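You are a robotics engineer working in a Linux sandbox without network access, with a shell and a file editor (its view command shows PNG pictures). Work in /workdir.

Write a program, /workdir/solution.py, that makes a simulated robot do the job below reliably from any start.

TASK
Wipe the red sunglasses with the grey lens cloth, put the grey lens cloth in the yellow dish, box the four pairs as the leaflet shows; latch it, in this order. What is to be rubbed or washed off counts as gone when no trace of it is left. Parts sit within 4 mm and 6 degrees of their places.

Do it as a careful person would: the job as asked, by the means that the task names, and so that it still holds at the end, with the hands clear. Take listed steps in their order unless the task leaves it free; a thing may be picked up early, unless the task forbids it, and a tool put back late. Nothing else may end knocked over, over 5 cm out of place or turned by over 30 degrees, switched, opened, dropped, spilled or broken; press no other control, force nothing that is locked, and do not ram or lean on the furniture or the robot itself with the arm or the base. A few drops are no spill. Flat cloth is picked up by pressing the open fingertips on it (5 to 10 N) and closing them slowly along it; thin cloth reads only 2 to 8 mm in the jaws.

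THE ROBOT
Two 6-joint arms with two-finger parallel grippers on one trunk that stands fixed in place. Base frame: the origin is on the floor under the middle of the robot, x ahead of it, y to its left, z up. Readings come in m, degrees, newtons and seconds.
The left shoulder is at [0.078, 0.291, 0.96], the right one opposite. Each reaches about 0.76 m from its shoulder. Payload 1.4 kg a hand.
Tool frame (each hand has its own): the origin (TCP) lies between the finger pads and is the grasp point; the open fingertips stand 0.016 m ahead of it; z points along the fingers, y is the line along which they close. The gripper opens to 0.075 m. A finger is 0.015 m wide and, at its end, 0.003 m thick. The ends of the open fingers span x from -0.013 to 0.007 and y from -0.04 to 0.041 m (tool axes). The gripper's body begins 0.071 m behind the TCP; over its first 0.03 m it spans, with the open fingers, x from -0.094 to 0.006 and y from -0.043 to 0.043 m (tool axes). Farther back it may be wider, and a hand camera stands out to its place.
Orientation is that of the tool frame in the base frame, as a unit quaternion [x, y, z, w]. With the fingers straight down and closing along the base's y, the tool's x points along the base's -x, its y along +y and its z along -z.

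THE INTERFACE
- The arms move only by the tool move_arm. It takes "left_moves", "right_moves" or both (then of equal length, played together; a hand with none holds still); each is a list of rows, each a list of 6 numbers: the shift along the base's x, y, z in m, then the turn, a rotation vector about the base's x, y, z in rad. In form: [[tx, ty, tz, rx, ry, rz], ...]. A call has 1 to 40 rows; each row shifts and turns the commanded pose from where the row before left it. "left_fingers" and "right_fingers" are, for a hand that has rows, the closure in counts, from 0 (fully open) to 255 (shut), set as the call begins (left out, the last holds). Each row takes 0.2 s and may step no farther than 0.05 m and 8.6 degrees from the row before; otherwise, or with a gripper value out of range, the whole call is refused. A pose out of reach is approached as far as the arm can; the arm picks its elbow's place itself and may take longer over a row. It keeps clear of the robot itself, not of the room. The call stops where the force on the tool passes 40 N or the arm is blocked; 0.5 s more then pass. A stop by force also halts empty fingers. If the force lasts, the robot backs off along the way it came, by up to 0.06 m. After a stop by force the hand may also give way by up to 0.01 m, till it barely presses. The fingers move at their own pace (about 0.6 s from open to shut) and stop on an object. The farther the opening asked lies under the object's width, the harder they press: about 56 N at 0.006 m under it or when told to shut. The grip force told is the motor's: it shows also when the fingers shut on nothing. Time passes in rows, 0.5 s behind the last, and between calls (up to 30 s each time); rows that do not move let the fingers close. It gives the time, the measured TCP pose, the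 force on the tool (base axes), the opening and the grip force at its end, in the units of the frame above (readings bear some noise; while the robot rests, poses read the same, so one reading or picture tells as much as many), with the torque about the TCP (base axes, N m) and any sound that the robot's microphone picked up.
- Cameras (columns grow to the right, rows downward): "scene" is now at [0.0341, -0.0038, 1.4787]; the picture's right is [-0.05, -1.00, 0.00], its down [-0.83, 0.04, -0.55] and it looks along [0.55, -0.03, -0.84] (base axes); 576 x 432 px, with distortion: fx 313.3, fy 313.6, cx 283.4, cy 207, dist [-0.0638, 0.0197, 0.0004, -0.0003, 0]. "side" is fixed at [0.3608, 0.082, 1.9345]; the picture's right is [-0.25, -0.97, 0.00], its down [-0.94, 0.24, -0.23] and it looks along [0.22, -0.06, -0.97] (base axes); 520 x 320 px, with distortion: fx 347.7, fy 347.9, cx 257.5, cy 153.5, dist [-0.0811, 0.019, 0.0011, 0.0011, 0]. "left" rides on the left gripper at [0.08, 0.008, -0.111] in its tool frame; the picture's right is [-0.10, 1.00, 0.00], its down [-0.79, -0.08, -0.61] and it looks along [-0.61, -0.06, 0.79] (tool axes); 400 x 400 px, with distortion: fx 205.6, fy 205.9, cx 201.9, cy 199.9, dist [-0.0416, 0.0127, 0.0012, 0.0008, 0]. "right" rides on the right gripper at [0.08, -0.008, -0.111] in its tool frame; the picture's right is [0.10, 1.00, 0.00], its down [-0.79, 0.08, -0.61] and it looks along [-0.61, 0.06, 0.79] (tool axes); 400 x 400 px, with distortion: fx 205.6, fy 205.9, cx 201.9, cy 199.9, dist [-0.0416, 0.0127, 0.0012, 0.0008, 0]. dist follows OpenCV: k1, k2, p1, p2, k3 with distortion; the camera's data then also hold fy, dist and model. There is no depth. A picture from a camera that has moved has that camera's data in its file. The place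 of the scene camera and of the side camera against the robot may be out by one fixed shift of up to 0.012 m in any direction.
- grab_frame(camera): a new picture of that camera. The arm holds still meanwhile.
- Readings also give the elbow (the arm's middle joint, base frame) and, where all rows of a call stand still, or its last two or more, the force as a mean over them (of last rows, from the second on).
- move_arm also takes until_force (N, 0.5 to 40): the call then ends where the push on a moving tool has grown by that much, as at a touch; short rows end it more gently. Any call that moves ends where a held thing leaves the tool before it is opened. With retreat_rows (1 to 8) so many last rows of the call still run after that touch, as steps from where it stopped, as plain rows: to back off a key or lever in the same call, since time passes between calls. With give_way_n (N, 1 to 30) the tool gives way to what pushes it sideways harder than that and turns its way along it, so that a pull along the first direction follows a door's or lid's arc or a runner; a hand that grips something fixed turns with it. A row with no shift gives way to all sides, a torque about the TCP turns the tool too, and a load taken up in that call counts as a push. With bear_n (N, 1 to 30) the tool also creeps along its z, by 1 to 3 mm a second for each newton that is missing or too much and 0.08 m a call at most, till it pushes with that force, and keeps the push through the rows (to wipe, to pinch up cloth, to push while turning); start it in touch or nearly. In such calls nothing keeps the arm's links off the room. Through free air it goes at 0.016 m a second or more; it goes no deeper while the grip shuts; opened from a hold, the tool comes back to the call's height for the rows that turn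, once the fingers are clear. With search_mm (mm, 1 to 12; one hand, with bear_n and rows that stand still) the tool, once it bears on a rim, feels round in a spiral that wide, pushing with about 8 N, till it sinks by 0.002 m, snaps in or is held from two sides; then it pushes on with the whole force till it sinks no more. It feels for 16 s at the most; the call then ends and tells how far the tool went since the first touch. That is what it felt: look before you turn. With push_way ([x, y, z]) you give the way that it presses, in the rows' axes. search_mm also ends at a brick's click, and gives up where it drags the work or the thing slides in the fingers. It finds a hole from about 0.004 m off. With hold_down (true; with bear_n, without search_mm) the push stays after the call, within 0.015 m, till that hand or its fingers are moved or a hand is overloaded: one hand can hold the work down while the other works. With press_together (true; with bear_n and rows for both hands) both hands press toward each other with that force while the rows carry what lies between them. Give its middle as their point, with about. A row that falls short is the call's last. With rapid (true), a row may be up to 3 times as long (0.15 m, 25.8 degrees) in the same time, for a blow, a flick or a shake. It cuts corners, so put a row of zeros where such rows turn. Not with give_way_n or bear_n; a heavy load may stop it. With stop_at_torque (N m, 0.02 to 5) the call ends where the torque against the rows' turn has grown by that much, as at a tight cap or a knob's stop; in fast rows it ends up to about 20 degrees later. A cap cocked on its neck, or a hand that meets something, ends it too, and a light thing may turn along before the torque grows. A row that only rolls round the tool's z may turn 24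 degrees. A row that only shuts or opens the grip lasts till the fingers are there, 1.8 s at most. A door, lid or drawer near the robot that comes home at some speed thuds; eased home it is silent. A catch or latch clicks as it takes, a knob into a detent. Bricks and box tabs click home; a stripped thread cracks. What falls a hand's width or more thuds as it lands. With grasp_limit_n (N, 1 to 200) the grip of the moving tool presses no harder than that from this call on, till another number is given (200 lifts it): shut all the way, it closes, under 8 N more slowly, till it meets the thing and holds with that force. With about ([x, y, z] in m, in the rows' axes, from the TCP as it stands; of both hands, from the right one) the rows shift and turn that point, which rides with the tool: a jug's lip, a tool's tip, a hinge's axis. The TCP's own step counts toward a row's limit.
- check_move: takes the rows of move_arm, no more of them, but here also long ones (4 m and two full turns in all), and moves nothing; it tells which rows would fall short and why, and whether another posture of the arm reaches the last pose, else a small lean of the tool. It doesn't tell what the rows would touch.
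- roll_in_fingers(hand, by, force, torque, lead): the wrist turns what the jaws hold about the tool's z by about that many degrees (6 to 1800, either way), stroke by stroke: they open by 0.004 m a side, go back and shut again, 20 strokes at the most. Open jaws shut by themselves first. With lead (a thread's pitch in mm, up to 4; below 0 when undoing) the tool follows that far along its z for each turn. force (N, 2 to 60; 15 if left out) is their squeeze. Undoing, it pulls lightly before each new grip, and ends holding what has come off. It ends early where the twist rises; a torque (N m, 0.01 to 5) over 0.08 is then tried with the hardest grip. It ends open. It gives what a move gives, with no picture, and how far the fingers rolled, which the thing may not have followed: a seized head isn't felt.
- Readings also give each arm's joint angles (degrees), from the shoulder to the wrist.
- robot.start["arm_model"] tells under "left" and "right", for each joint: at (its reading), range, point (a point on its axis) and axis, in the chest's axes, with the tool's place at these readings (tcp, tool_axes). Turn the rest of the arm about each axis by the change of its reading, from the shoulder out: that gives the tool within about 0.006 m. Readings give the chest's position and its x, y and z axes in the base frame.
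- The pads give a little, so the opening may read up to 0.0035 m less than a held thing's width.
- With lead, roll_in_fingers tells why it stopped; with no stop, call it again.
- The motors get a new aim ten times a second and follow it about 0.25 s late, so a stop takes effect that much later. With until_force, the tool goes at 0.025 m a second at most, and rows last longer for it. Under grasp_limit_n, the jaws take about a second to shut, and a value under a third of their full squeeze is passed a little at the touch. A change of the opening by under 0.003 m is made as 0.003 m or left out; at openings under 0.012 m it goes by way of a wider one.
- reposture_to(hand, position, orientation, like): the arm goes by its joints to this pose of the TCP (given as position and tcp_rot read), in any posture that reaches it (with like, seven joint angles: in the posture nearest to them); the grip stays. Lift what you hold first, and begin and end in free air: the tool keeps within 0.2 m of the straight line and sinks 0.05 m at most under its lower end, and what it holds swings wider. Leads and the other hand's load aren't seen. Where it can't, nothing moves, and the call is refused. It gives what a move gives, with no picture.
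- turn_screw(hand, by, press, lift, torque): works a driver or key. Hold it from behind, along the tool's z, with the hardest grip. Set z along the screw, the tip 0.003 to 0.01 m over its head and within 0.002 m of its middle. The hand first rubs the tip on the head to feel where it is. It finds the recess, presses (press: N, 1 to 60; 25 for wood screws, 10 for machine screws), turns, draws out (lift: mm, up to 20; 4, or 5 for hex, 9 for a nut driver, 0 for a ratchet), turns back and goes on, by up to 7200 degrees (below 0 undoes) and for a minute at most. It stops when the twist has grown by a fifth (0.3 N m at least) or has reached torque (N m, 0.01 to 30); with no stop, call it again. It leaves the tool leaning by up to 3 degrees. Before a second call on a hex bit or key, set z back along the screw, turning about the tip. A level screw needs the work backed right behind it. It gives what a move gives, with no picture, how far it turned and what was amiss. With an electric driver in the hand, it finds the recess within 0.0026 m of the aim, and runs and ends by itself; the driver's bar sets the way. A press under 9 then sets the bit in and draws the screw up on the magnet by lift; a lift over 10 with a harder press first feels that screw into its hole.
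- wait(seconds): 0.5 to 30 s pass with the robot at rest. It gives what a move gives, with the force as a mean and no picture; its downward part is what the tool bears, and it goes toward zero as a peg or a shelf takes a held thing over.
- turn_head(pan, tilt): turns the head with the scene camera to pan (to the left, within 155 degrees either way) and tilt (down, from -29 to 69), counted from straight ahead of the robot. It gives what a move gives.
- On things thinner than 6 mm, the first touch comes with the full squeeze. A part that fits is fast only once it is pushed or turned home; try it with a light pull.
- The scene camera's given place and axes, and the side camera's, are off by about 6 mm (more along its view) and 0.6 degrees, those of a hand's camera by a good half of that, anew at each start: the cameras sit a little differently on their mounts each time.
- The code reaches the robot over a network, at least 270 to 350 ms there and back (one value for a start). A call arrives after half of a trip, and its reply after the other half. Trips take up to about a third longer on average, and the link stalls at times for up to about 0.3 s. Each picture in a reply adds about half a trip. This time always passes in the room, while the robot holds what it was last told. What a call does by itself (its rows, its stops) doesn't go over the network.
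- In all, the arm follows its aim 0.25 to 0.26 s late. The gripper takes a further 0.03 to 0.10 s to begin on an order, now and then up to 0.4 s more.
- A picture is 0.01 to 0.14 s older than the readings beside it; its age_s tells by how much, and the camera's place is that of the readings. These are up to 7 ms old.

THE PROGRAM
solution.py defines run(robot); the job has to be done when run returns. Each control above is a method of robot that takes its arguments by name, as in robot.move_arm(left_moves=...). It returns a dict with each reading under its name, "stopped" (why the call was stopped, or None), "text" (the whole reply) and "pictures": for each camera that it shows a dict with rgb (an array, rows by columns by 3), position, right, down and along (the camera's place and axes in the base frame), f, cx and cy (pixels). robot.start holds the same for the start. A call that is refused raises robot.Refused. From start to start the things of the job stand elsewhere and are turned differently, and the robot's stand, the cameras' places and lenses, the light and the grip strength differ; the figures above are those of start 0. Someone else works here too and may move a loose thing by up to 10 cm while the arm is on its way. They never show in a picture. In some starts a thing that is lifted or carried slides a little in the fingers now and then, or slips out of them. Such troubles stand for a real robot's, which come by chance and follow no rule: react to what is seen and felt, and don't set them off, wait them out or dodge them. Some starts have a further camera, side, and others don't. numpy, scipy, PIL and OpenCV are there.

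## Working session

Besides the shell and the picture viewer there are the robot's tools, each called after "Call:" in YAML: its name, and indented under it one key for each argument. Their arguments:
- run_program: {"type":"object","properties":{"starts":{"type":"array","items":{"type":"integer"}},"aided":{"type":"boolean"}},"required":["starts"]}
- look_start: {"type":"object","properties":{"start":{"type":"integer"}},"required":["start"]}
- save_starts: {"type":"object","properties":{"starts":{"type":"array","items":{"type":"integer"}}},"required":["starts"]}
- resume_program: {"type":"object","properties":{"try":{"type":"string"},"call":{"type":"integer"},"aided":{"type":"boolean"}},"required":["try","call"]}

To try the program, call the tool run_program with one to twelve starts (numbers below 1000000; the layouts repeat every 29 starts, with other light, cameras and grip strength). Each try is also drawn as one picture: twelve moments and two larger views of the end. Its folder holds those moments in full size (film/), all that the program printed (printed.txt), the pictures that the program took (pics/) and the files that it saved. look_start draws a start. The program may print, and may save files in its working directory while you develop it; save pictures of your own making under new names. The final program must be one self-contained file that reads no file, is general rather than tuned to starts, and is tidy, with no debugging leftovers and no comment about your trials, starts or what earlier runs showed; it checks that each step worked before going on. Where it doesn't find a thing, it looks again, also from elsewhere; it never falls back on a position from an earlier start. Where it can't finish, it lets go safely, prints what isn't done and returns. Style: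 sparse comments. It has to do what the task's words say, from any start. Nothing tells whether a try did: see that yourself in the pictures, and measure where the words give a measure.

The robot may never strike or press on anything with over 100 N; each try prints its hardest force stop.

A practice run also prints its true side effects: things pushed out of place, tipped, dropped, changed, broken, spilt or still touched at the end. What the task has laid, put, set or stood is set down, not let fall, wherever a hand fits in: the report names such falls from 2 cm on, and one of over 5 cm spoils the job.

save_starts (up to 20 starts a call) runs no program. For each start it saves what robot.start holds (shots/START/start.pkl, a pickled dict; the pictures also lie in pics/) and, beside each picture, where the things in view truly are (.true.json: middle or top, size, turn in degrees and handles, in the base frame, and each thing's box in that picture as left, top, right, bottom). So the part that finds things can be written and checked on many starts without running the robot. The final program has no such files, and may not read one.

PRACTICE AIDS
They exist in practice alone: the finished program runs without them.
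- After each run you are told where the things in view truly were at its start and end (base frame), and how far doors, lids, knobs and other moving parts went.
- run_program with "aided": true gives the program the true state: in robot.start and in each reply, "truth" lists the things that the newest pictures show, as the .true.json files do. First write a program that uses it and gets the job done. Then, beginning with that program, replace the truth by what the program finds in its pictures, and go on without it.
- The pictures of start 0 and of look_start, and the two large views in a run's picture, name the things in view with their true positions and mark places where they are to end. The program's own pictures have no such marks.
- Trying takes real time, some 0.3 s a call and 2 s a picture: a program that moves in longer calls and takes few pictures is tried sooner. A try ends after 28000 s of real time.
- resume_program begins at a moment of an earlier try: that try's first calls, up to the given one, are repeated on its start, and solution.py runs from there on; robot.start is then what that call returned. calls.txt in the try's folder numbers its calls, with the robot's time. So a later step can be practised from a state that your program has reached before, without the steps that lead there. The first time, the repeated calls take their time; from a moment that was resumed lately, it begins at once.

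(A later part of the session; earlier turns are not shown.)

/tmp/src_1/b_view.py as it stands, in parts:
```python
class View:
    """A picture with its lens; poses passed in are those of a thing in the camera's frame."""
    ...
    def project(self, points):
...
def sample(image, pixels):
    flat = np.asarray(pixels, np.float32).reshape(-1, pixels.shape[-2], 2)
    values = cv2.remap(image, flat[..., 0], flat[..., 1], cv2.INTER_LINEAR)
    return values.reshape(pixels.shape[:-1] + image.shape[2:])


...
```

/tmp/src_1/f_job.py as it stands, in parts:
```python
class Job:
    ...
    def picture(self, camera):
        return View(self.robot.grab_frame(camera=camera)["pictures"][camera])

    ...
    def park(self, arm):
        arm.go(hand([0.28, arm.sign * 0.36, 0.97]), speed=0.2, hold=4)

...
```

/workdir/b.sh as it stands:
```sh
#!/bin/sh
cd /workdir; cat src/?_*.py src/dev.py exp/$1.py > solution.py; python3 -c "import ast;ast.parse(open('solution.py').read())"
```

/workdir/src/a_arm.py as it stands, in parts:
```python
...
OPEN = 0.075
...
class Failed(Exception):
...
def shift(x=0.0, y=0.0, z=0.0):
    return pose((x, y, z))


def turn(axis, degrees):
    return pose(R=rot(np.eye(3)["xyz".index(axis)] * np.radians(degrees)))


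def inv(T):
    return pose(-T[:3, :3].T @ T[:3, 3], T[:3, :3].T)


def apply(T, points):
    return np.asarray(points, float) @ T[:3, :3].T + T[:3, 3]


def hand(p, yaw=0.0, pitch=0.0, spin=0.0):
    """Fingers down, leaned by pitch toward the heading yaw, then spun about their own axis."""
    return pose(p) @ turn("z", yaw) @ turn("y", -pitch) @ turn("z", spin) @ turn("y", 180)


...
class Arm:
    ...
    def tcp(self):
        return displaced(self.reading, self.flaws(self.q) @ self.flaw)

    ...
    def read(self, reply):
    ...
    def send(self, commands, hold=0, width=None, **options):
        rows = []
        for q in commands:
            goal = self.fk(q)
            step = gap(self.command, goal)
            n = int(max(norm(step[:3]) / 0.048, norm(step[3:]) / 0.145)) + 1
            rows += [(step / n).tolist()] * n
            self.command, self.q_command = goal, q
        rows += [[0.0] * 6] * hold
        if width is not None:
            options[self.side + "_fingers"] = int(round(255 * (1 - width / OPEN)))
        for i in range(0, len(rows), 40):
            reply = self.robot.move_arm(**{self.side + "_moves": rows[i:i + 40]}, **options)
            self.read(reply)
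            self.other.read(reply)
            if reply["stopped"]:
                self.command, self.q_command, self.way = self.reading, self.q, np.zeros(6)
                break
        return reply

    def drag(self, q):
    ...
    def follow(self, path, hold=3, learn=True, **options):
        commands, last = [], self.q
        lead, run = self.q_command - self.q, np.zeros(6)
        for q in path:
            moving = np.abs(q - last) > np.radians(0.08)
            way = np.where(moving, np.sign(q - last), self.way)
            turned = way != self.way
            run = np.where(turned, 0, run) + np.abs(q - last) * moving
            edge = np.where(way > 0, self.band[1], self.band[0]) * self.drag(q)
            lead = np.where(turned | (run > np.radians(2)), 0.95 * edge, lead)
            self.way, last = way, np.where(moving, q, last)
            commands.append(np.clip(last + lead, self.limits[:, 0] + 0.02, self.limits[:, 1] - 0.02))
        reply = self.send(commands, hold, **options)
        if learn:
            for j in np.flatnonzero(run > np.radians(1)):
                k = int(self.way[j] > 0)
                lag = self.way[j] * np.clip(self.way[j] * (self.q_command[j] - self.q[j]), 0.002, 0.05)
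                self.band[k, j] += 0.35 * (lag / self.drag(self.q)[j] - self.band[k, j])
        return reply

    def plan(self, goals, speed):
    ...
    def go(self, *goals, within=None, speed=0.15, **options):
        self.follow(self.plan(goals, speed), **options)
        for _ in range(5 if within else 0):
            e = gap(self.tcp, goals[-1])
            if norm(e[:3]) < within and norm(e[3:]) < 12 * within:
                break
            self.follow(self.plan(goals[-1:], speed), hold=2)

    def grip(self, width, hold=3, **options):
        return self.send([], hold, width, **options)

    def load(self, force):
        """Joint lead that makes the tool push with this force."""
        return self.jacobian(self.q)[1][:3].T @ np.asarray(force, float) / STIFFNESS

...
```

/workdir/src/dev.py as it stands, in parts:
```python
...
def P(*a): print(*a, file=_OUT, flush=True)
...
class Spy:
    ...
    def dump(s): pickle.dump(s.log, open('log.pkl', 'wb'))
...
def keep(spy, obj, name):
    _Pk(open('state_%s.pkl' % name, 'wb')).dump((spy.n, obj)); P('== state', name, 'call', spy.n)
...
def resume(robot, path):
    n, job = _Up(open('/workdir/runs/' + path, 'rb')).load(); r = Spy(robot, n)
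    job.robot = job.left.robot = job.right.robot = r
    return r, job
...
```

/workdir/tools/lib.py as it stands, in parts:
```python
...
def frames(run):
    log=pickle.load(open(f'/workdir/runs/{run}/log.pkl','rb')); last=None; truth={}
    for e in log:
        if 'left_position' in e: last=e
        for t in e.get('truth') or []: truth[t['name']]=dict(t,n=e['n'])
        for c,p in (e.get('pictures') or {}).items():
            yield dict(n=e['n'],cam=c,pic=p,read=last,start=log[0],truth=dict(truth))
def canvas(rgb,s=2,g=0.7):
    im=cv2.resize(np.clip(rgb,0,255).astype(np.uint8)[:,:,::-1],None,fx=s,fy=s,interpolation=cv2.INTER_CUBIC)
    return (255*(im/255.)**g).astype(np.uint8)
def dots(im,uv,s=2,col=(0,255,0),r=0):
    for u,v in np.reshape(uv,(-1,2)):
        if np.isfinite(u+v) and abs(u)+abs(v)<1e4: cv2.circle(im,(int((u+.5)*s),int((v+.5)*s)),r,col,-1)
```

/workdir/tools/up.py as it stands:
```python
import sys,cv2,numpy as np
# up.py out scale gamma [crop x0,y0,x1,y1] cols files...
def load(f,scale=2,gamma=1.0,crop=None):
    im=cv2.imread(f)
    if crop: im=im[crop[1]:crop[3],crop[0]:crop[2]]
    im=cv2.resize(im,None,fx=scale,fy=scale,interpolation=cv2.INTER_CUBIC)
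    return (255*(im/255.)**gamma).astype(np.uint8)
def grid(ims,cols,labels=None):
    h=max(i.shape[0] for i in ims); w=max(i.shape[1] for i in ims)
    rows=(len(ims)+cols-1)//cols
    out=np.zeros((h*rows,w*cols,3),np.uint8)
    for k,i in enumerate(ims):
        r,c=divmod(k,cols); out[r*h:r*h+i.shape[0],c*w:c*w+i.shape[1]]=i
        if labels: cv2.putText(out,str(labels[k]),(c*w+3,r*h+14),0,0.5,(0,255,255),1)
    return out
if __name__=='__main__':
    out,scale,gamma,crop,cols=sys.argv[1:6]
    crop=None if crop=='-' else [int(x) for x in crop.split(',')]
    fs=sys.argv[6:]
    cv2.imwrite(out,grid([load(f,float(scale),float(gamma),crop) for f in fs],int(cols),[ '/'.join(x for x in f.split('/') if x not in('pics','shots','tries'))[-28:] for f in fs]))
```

View /tmp/a.png

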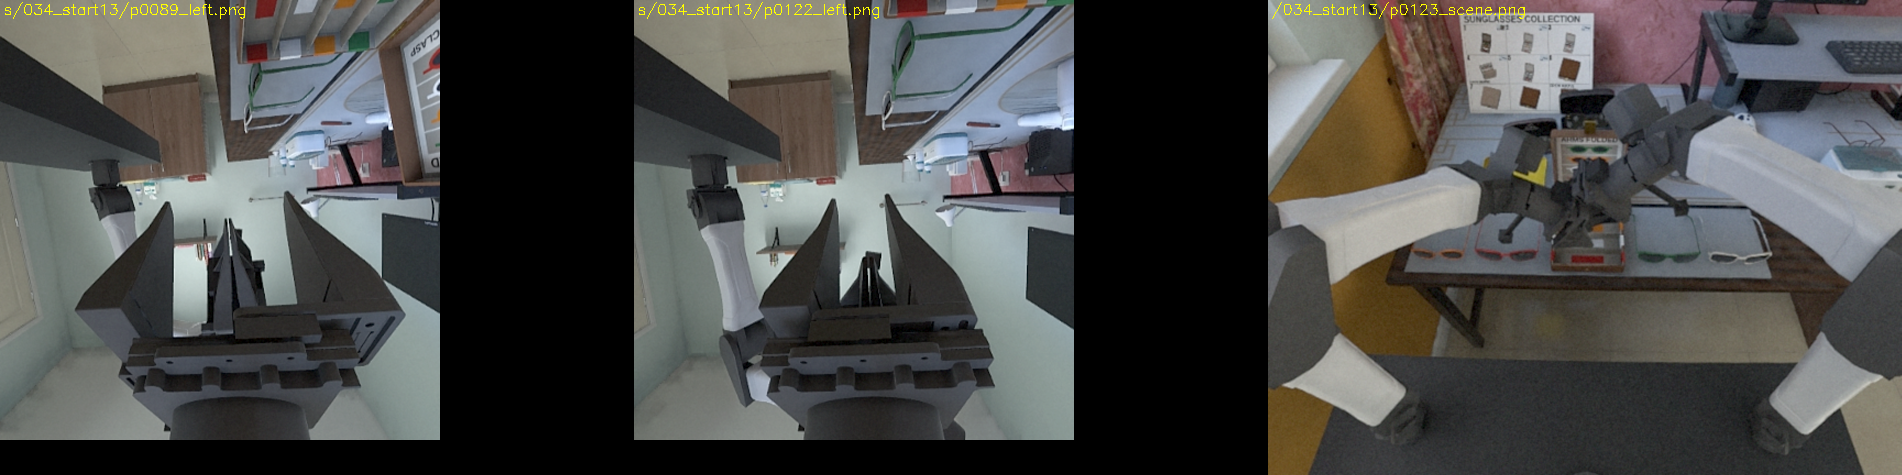

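```bash
cd /workdir && cat > exp/t9.py <<'E'
def run(robot):
    r,J=resume(robot,'034_start13/state_handover.pkl')
    try:
        L,R=J.left,J.right
        tip=np.array([.34,0,1.1])
        L.go(hand(tip+[0,.11,-.03],-85,78),width=OPEN,hold=4)
        R.go(hand(tip,85,80)@shift(-.002,0,-.015),within=.003)
        J.picture('left'); keep(r,J,'handover')
        for dy,dz in((0,.13),(0,.11),(0,.09),(0,.07),(0,.05),(.02,.05),(.04,.05),(.06,.05),(.04,.02),(0,.03)):
            L.go(hand(tip+[0,dy,-dz],-85,78),width=OPEN,speed=.08); L.grip(0,hold=5); P(dy,dz,L.width,R.width,np.degrees(L.q).round())
            if dz!=.03: L.grip(OPEN)
        J.picture('left'); J.picture('scene')
        R.grip(.03); R.go(R.tcp@shift(z=-.08),speed=.08); P(L.width); R.grip(0,hold=5); P(R.width); J.park(R); keep(r,J,'handed')
    except Exception: P(traceback.format_exc())
    finally: r.dump()
E
./b.sh t9
cat > tools/prints.py <<'E'
from lib import *
class U(pickle.Unpickler):
    def persistent_load(s,n): return globals()[n]
views=U(open(f'runs/{sys.argv[1]}/views.pkl','rb')).load()
Y,Z=np.meshgrid(np.arange(-.075,.0751,.0005),np.arange(.046,-.0001,-.0005))
pts=np.stack([-.009+.012*abs(Y)+1.68*Y*Y,Y,Z],-1)
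cols={}
for tag,v,T in views:
    im=sample(v.rgb,v.project(apply(inv(v.pose)@T,pts))); cols.setdefault(tag,[]).append(im)
out=[]
for tag,ims in cols.items():
    ims=ims+[np.min(ims,0),np.median(ims,0)]
    out.append(np.concatenate([canvas(i*1.5,2,.7) for i in ims],0))
cv2.imwrite('/tmp/b.png',np.concatenate(out,1))
E
python3 tools/prints.py 034_start13
```

```text
(no output)
```

Call:
resume_program:
  try: "034_start13"
  call: 89
  aided: true

```text
start 13: the program ran to its end; ended at 301 s after 38 calls; force stops 0; side effects: none; picture: runs/035_start13/film.png
truly, at the start (base frame, m): red sunglasses middle [0.426, 0.195, 0.776], turned -90.0 degrees; dish top [0.686, 0.219, 0.754], turned -90.0 degrees; green sunglasses middle [0.426, -0.195, 0.776], turned -90.0 degrees; orange sunglasses middle [0.423, 0.365, 0.775], turned -90.0 degrees; white sunglasses middle [0.426, -0.37, 0.776], turned -90.0 degrees; red sunglasses right temple middle [0.515, 0.27, 0.775], turned to 0.0 degrees (shut 88.0, open 0.0); orange sunglasses left temple middle [0.51, 0.301, 0.776], turned to 0.0 degrees (shut 84.0, open 0.0); red sunglasses left temple middle [0.515, 0.12, 0.775], turned to 0.0 degrees (shut 84.0, open 0.0); sunglasses box middle [0.487, 0.0, 0.769], turned -90.0 degrees; padded display board middle [0.487, 0.0, 0.751], turned -90.0 degrees; green sunglasses right temple middle [0.515, -0.12, 0.776], turned to 0.0 degrees (shut 88.0, open 0.0); orange sunglasses right temple middle [0.51, 0.429, 0.776], turned to 0.0 degrees (shut 88.0, open 0.0); brass clasp middle [0.63, 0.0, 0.991], turned to 90.0 degrees (shut 0.0, open 90.0); sunglasses box lid middle [0.623, 0.0, 0.877], turned to 100.0 degrees (shut 0.0, open 100.0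); green sunglasses left temple middle [0.515, -0.27, 0.776], turned to 0.0 degrees (shut 84.0, open 0.0); white sunglasses right temple middle [0.515, -0.295, 0.775], turned to 0.0 degrees (shut 88.0, open 0.0)
truly, at the end (base frame, m): red sunglasses middle [0.425, 0.197, 0.776], turned -90.0 degrees; dish top [0.686, 0.219, 0.754], turned -90.0 degrees; green sunglasses middle [0.426, -0.195, 0.776], turned -90.0 degrees; orange sunglasses middle [0.423, 0.365, 0.775], turned -90.0 degrees; white sunglasses middle [0.426, -0.37, 0.776], turned -90.0 degrees; brass clasp middle [0.63, 0.0, 0.992], turned to 90.0 degrees (shut 0.0, open 90.0); white sunglasses right temple middle [0.515, -0.295, 0.775], turned to 0.0 degrees (shut 88.0, open 0.0); white sunglasses left temple middle [0.515, -0.445, 0.775], turned to 0.0 degrees (shut 84.0, open 0.0); green sunglasses left temple middle [0.515, -0.27, 0.776], turned to 0.0 degrees (shut 84.0, open 0.0); sunglasses box lid middle [0.623, 0.0, 0.877], turned to 100.0 degrees (shut 0.0, open 100.0); sunglasses box middle [0.487, 0.0, 0.769], turned -90.0 degrees; padded display board middle [0.487, 0.0, 0.751], turned -90.0 degrees; green sunglasses right temple middle [0.515, -0.12, 0.776], turned to 0.0 degrees (shut 88.0, open 0.0); red sunglasses left temple middle [0.514, 0.122, 0.775], turned to 0.2 degrees (shut 84.0, open 0.0); red sunglasses right temple middle [0.514, 0.271, 0.775], turned to 0.6 degrees (shut 88.0, open 0.0)
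truly, parts that move: red sunglasses right temple turns from 88 (shut) to 0 (open) degrees: 0 at the start, 0 to 0.6 on the way, 0.6 at the end; orange sunglasses left temple turns from 84 (shut) to 0 (open) degrees: 0 at the start, 0 to 0 on the way, 0 at the end; red sunglasses left temple turns from 84 (shut) to 0 (open) degrees: 0 at the start, 0 to 0.4 on the way, 0.2 at the end; green sunglasses right temple turns from 88 (shut) to 0 (open) degrees: 0 at the start, 0 to 0 on the way, 0 at the end; orange sunglasses right temple turns from 88 (shut) to 0 (open) degrees: 0 at the start, 0 to 0 on the way, 0 at the end; brass clasp turns from 0 (shut) to 90 (open) degrees: 90 at the start, 90 to 90 on the way, 90 at the end; sunglasses box lid turns from 0 (shut) to 100 (open) degrees: 100 at the start, 100 to 100 on the way, 100 at the end; green sunglasses left temple turns from 84 (shut) to 0 (open) degrees: 0 at the start, 0 to 0 on the way, 0 at the end
```

```bash
cd /workdir && cat runs/035_start13/out.txt
```

```text
== state handover call 92
0 0.13 0.0 0.0014 [ 28.   3. 139. -33.  35. -14.]
0 0.11 0.0 0.0014 [ 28.  -0. 136. -26.  35. -15.]
0 0.09 0.0 0.0014 [ 28.  -2. 134. -21.  34. -14.]
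0 0.07 0.0014 0.0014 [ 28.  -4. 130. -17.  34. -15.]
0 0.05 0.0021 0.0014 [ 28.  -6. 127. -11.  35. -14.]
0.02 0.05 0.0022 0.0014 [ 25.  -8. 128.  -9.  31. -17.]
0.04 0.05 0.0018 0.0014 [ 21. -10. 129.  -5.  28. -20.]
0.06 0.05 0.001 0.0014 [ 17. -11. 129.  -2.  24. -23.]
0.04 0.02 0.0021 0.0014 [ 21. -11. 123.   2.  28. -19.]
0 0.03 0.0062 0.0011 [ 28.  -7. 123.  -7.  34. -14.]
   ! 125 move_arm stopped in row 9 (left hand): the held thing left the tool; the commanded pose is now the measured one stopped in row 9 (left hand): the held thing left the tool; the commanded pose is now the measured one
0.0127
0.0
== state handed call 127
```

View /tmp/b.png

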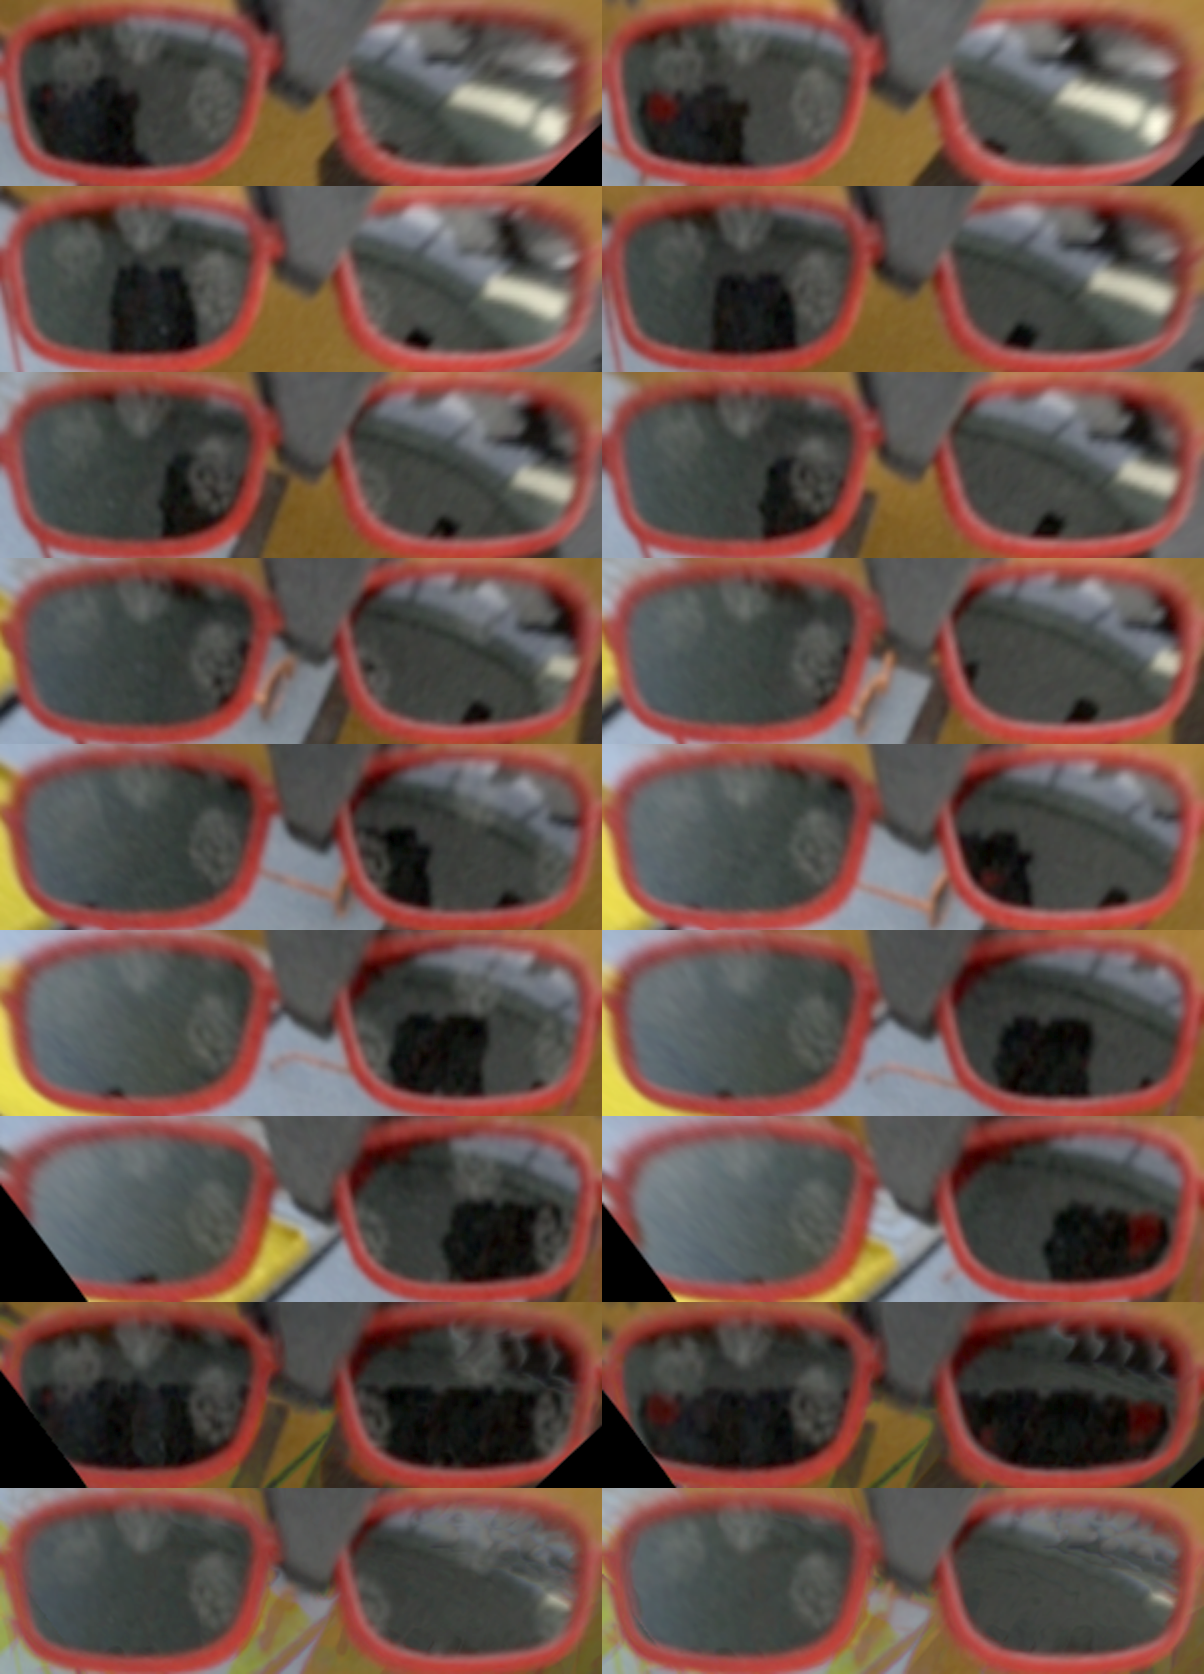

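```bash
cd /workdir
cat >> tools/lib.py <<'E'
class U(pickle.Unpickler):
    def persistent_load(s,n): return globals()[n]
def state(path): return U(open('/workdir/runs/'+path,'rb')).load()[1]
E
cat > tools/clasp.py <<'E'
from lib import *
J=state('029_start13/state_shut.pkl'); ims=[]
for run,n,a in(('030_start13',188,88.6),('030_start13',207,0),('029_start13',188,88.6),('029_start13',183,88.6)):
    f=[f for f in frames(run) if f['n']==n][0]; A=getattr(J,f['cam']); A.read(f['read']); v=View(f['pic']); v.pose=A.tcp@A.mount
    im=canvas(v.rgb,4); T=inv(v.pose)@J.scene.box
    pts=[np.linspace([x,-.088,z],[x,.088,z],30) for x in(-.0965,.0965) for z in(0,.059)]+[np.linspace([-.0965,y,z],[.0965,y,z],30) for y in(-.088,.088) for z in(0,.059)]
    dots(im,v.project(apply(T,np.concatenate(pts))),4,r=1)
    C=T@shift(-.0974,0,.0402)@turn('y',a)
    dots(im,v.project(apply(C,[[-.002,y,z] for y in(-.012,.012) for z in(0,-.015,-.03)])),4,(0,0,255),2)
    ims.append(im[0:900,400:1300])
cv2.imwrite('/tmp/a.png',cv2.resize(grid(ims,2),None,fx=.8,fy=.8,interpolation=cv2.INTER_AREA))
E
python3 tools/clasp.py
```

```text
(no output)
```

View /tmp/a.png

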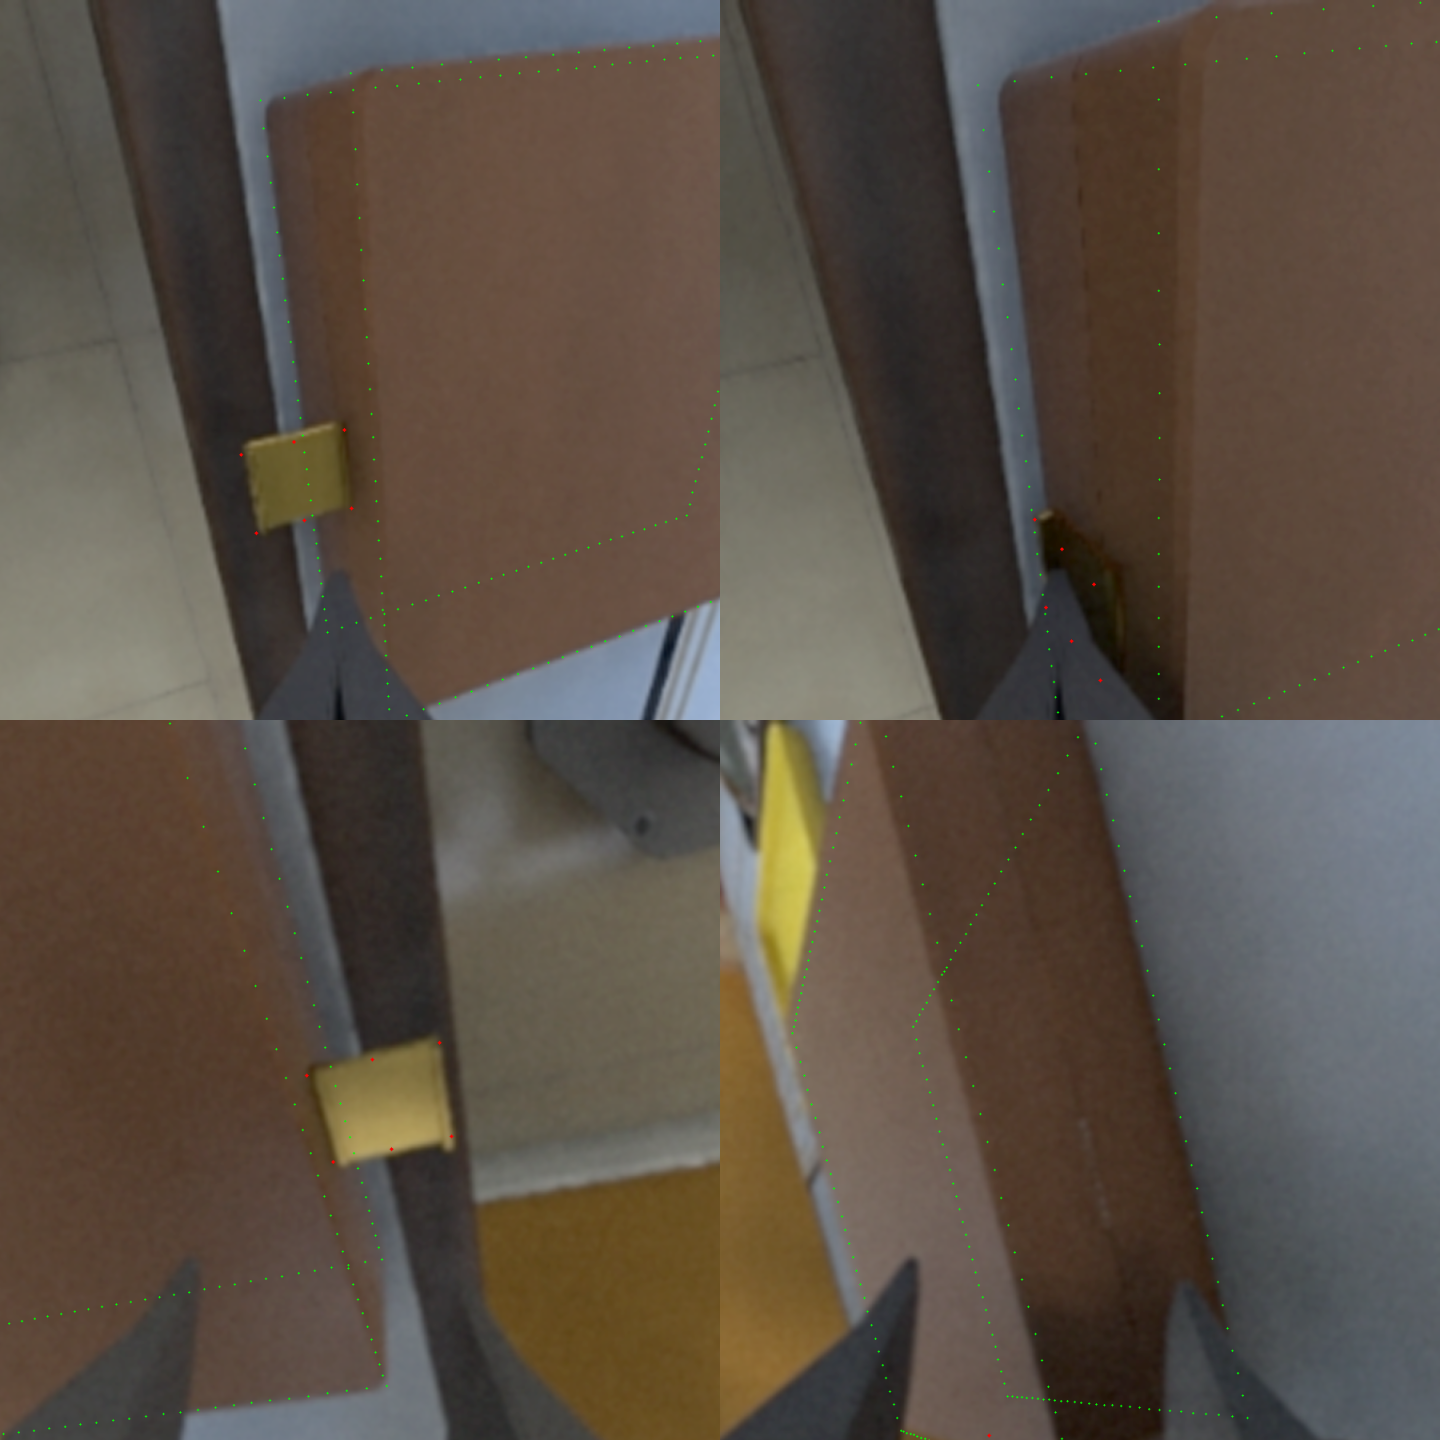

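```bash
cd /workdir && python3 - <<'E'
import pickle,numpy as np
np.set_printoptions(precision=3,suppress=True)
log=pickle.load(open('runs/030_start13/log.pkl','rb'))
for e in log:
    if e['call']=='start' or (e['call']=='move_arm' and 'right_moves' in e['args']):
        print(e['n'],e.get('right_position'),len(e.get('args',{}).get('right_moves',[])),np.sum(e.get('args',{}).get('right_moves',[[0]*6]),0), [l for l in e['text'].split('\n') if 'reach' in l])
print([k for k in log[5].keys()])
log=pickle.load(open('runs/029_start13/log.pkl','rb'))
print([ (k,v) for e in log if e['n']==182 for k,v in e.items() if k not in('args','truth')])
E
```

```text
186 [0.2773, -0.3591, 0.9709] 0 [0 0 0 0 0 0] []
203 [0.4017, -0.169, 0.9137] 18 [ 0.208  0.329 -0.106  0.277 -0.325  1.415] ['right hand out of reach, approached as far as the arm can: row 10 (row 10: the arm would meet the other arm; short by 0.024 m and 5.0 degrees)']
204 [0.3961, -0.1634, 0.8656] 33 [-0.005  0.007 -0.049  0.115  0.088  0.072] []
205 [0.3083, -0.3062, 0.8596] 10 [-0.104 -0.158  0.002 -0.256  0.172 -0.565] []
215 [0.3959, -0.158, 0.9102] 17 [ 0.1    0.162  0.041  0.231 -0.177  0.589] []
216 [0.2031, -0.4951, 1.0278] 16 [-0.201 -0.345  0.123 -0.416  0.229 -1.447] []
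['stopped', 'text', 'clock', 'left_position', 'left_tcp_rot', 'left_contact_force', 'left_mean force', 'left_torque', 'left_grip_width', 'left_finger_force', 'left_joint angles', 'left_elbow', 'right_position', 'right_tcp_rot', 'right_contact_force', 'right_mean force', 'right_torque', 'right_grip_width', 'right_finger_force', 'right_joint angles', 'right_elbow', "left joints allow a turn about the tool's z of", 'chest position', 'chest axes', 'head pan, tilt', 'truth', 'pictures', 'n', 'call', 'args']
[('stopped', None), ('text', "clock: 466.2\nleft_position: [0.2789, 0.364, 0.975]\nleft_tcp_rot: [-0.02, 1.0, -0.005, 0.003]\nleft_contact_force: [0.4, 0.0, -2.2]\nleft_mean force: [-0.12, -0.17, -2.62]\nleft_torque: [0.02, -0.07, 0.04]\nleft_grip_width: 0.075\nleft_finger_force: 0.0\nleft_joint angles: [-14.4, -0.3, 0.0, 106.0, 74.2, 89.4, -12.1]\nleft_elbow: [0.0779, 0.305, 1.224]\nright_position: [0.4371, -0.1051, 0.8132]\nright_tcp_rot: [0.833, -0.266, 0.142, -0.463]\nright_contact_force: [0.6, 1.8, -3.7]\nright_mean force: [1.89, 1.9, -3.53]\nright_torque: [0.02, -0.04, -0.06]\nright_grip_width: 0.0582\nright_finger_force: 0.1\nright_joint angles: [21.8, 30.0, 0.0, 147.8, -51.0, 62.2, -108.7]\nright_elbow: [0.201, -0.2429, 1.189]\nright joints allow a turn about the tool's z of: [230.0, 0.0]\nchest position: [-0.0001, 0.0001, 0.96]\nchest axes: [[1.0, 0.0, 0.0], [0.0, 1.0, 0.0], [0.0, 0.0, 1.0]]\nhead pan, tilt: [1.0, 56.2]\nheard: thud"), ('clock', 466.2), ('left_position', [0.2789, 0.364, 0.975]), ('left_tcp_rot', [-0.02, 1.0, -0.005, 0.003]), ('left_contact_force', [0.4, 0.0, -2.2]), ('left_mean force', [-0.12, -0.17, -2.62]), ('left_torque', [0.02, -0.07, 0.04]), ('left_grip_width', 0.075), ('left_finger_force', 0.0), ('left_joint angles', [-14.4, -0.3, 0.0, 106.0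, 74.2, 89.4, -12.1]), ('left_elbow', [0.0779, 0.305, 1.224]), ('right_position', [0.4371, -0.1051, 0.8132]), ('right_tcp_rot', [0.833, -0.266, 0.142, -0.463]), ('right_contact_force', [0.6, 1.8, -3.7]), ('right_mean force', [1.89, 1.9, -3.53]), ('right_torque', [0.02, -0.04, -0.06]), ('right_grip_width', 0.0582), ('right_finger_force', 0.1), ('right_joint angles', [21.8, 30.0, 0.0, 147.8, -51.0, 62.2, -108.7]), ('right_elbow', [0.201, -0.2429, 1.189]), ("right joints allow a turn about the tool's z of", [230.0, 0.0]), ('chest position', [-0.0001, 0.0001, 0.96]), ('chest axes', [[1.0, 0.0, 0.0], [0.0, 1.0, 0.0], [0.0, 0.0, 1.0]]), ('head pan, tilt', [1.0, 56.2]), ('heard', 'thud'), ('pictures', {}), ('n', 182), ('call', 'move_arm')]
```

```bash
cd /workdir && cp -r src src_ctx2 && python3 - <<'E'
s=open('src/a_arm.py').read()
s=s.replace('''            if reply["stopped"]:
                self.command, self.q_command, self.way = self.reading, self.q, np.zeros(6)
                break
        return reply
''','''            if reply["stopped"] or "out of reach" in reply["text"]:
                for arm in (self, self.other) if reply["stopped"] else (self,):
                    arm.command, arm.q_command, arm.way = arm.reading, arm.q, np.zeros(6)
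                raise Failed(reply["stopped"] or "the %s arm fell short" % self.side)
''')
s=s.replace("        reply = self.send(commands, hold, **options)\n","        self.send(commands, hold, **options)\n")
s=s.replace("[j] - self.band[k, j])\n        return reply\n","[j] - self.band[k, j])\n")
s=s.replace("return self.send(","self.send(")
open('src/a_arm.py','w').write(s)
E
python3 - <<'E'
import pickle,numpy as np
np.set_printoptions(precision=4,suppress=True)
log=pickle.load(open('/workdir/runs/035_start13/log.pkl','rb'))
for e in log[-7:]:
    if e['call']=='move_arm':
        print(e['n'],e.get('left_position'),e.get('right_position'),list(e['args']),np.sum(e.get('args',{}).get('right_moves',[[0]*6]),0),e['left_grip_width'],e['left_finger_force'],e['right_grip_width'],e['right_finger_force'],e['stopped'])
E
```

```text
121 [0.3384, 0.0023, 1.07] [0.3483, -0.0103, 1.0976] ['left_moves', 'left_fingers'] [0 0 0 0 0 0] 0.0062 36.0 0.0011 54.9 None
124 [0.331, 0.0007, 1.0721] [0.3407, -0.0102, 1.0995] ['right_moves', 'right_fingers'] [0. 0. 0. 0. 0. 0.] 0.0298 29.1 0.0246 0.1 None
125 [0.3489, -0.0033, 1.0782] [0.3385, -0.0904, 1.1137] ['right_moves'] [-0.01   -0.0791  0.0223  0.0157 -0.0026  0.0417] 0.0127 0.1 0.0301 0.1 stopped in row 9 (left hand): the held thing left the tool; the commanded pose is now the measured one
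126 [0.349, -0.0034, 1.0782] [0.3389, -0.0905, 1.1132] ['right_moves', 'right_fingers'] [0. 0. 0. 0. 0. 0.] 0.0 39.0 0.0 40.9 None
127 [0.349, -0.0034, 1.0782] [0.2741, -0.3581, 0.966] ['right_moves'] [-0.0663 -0.2705 -0.1459 -1.1255  1.1725 -1.1857] 0.0 38.8 0.0 41.0 None
```

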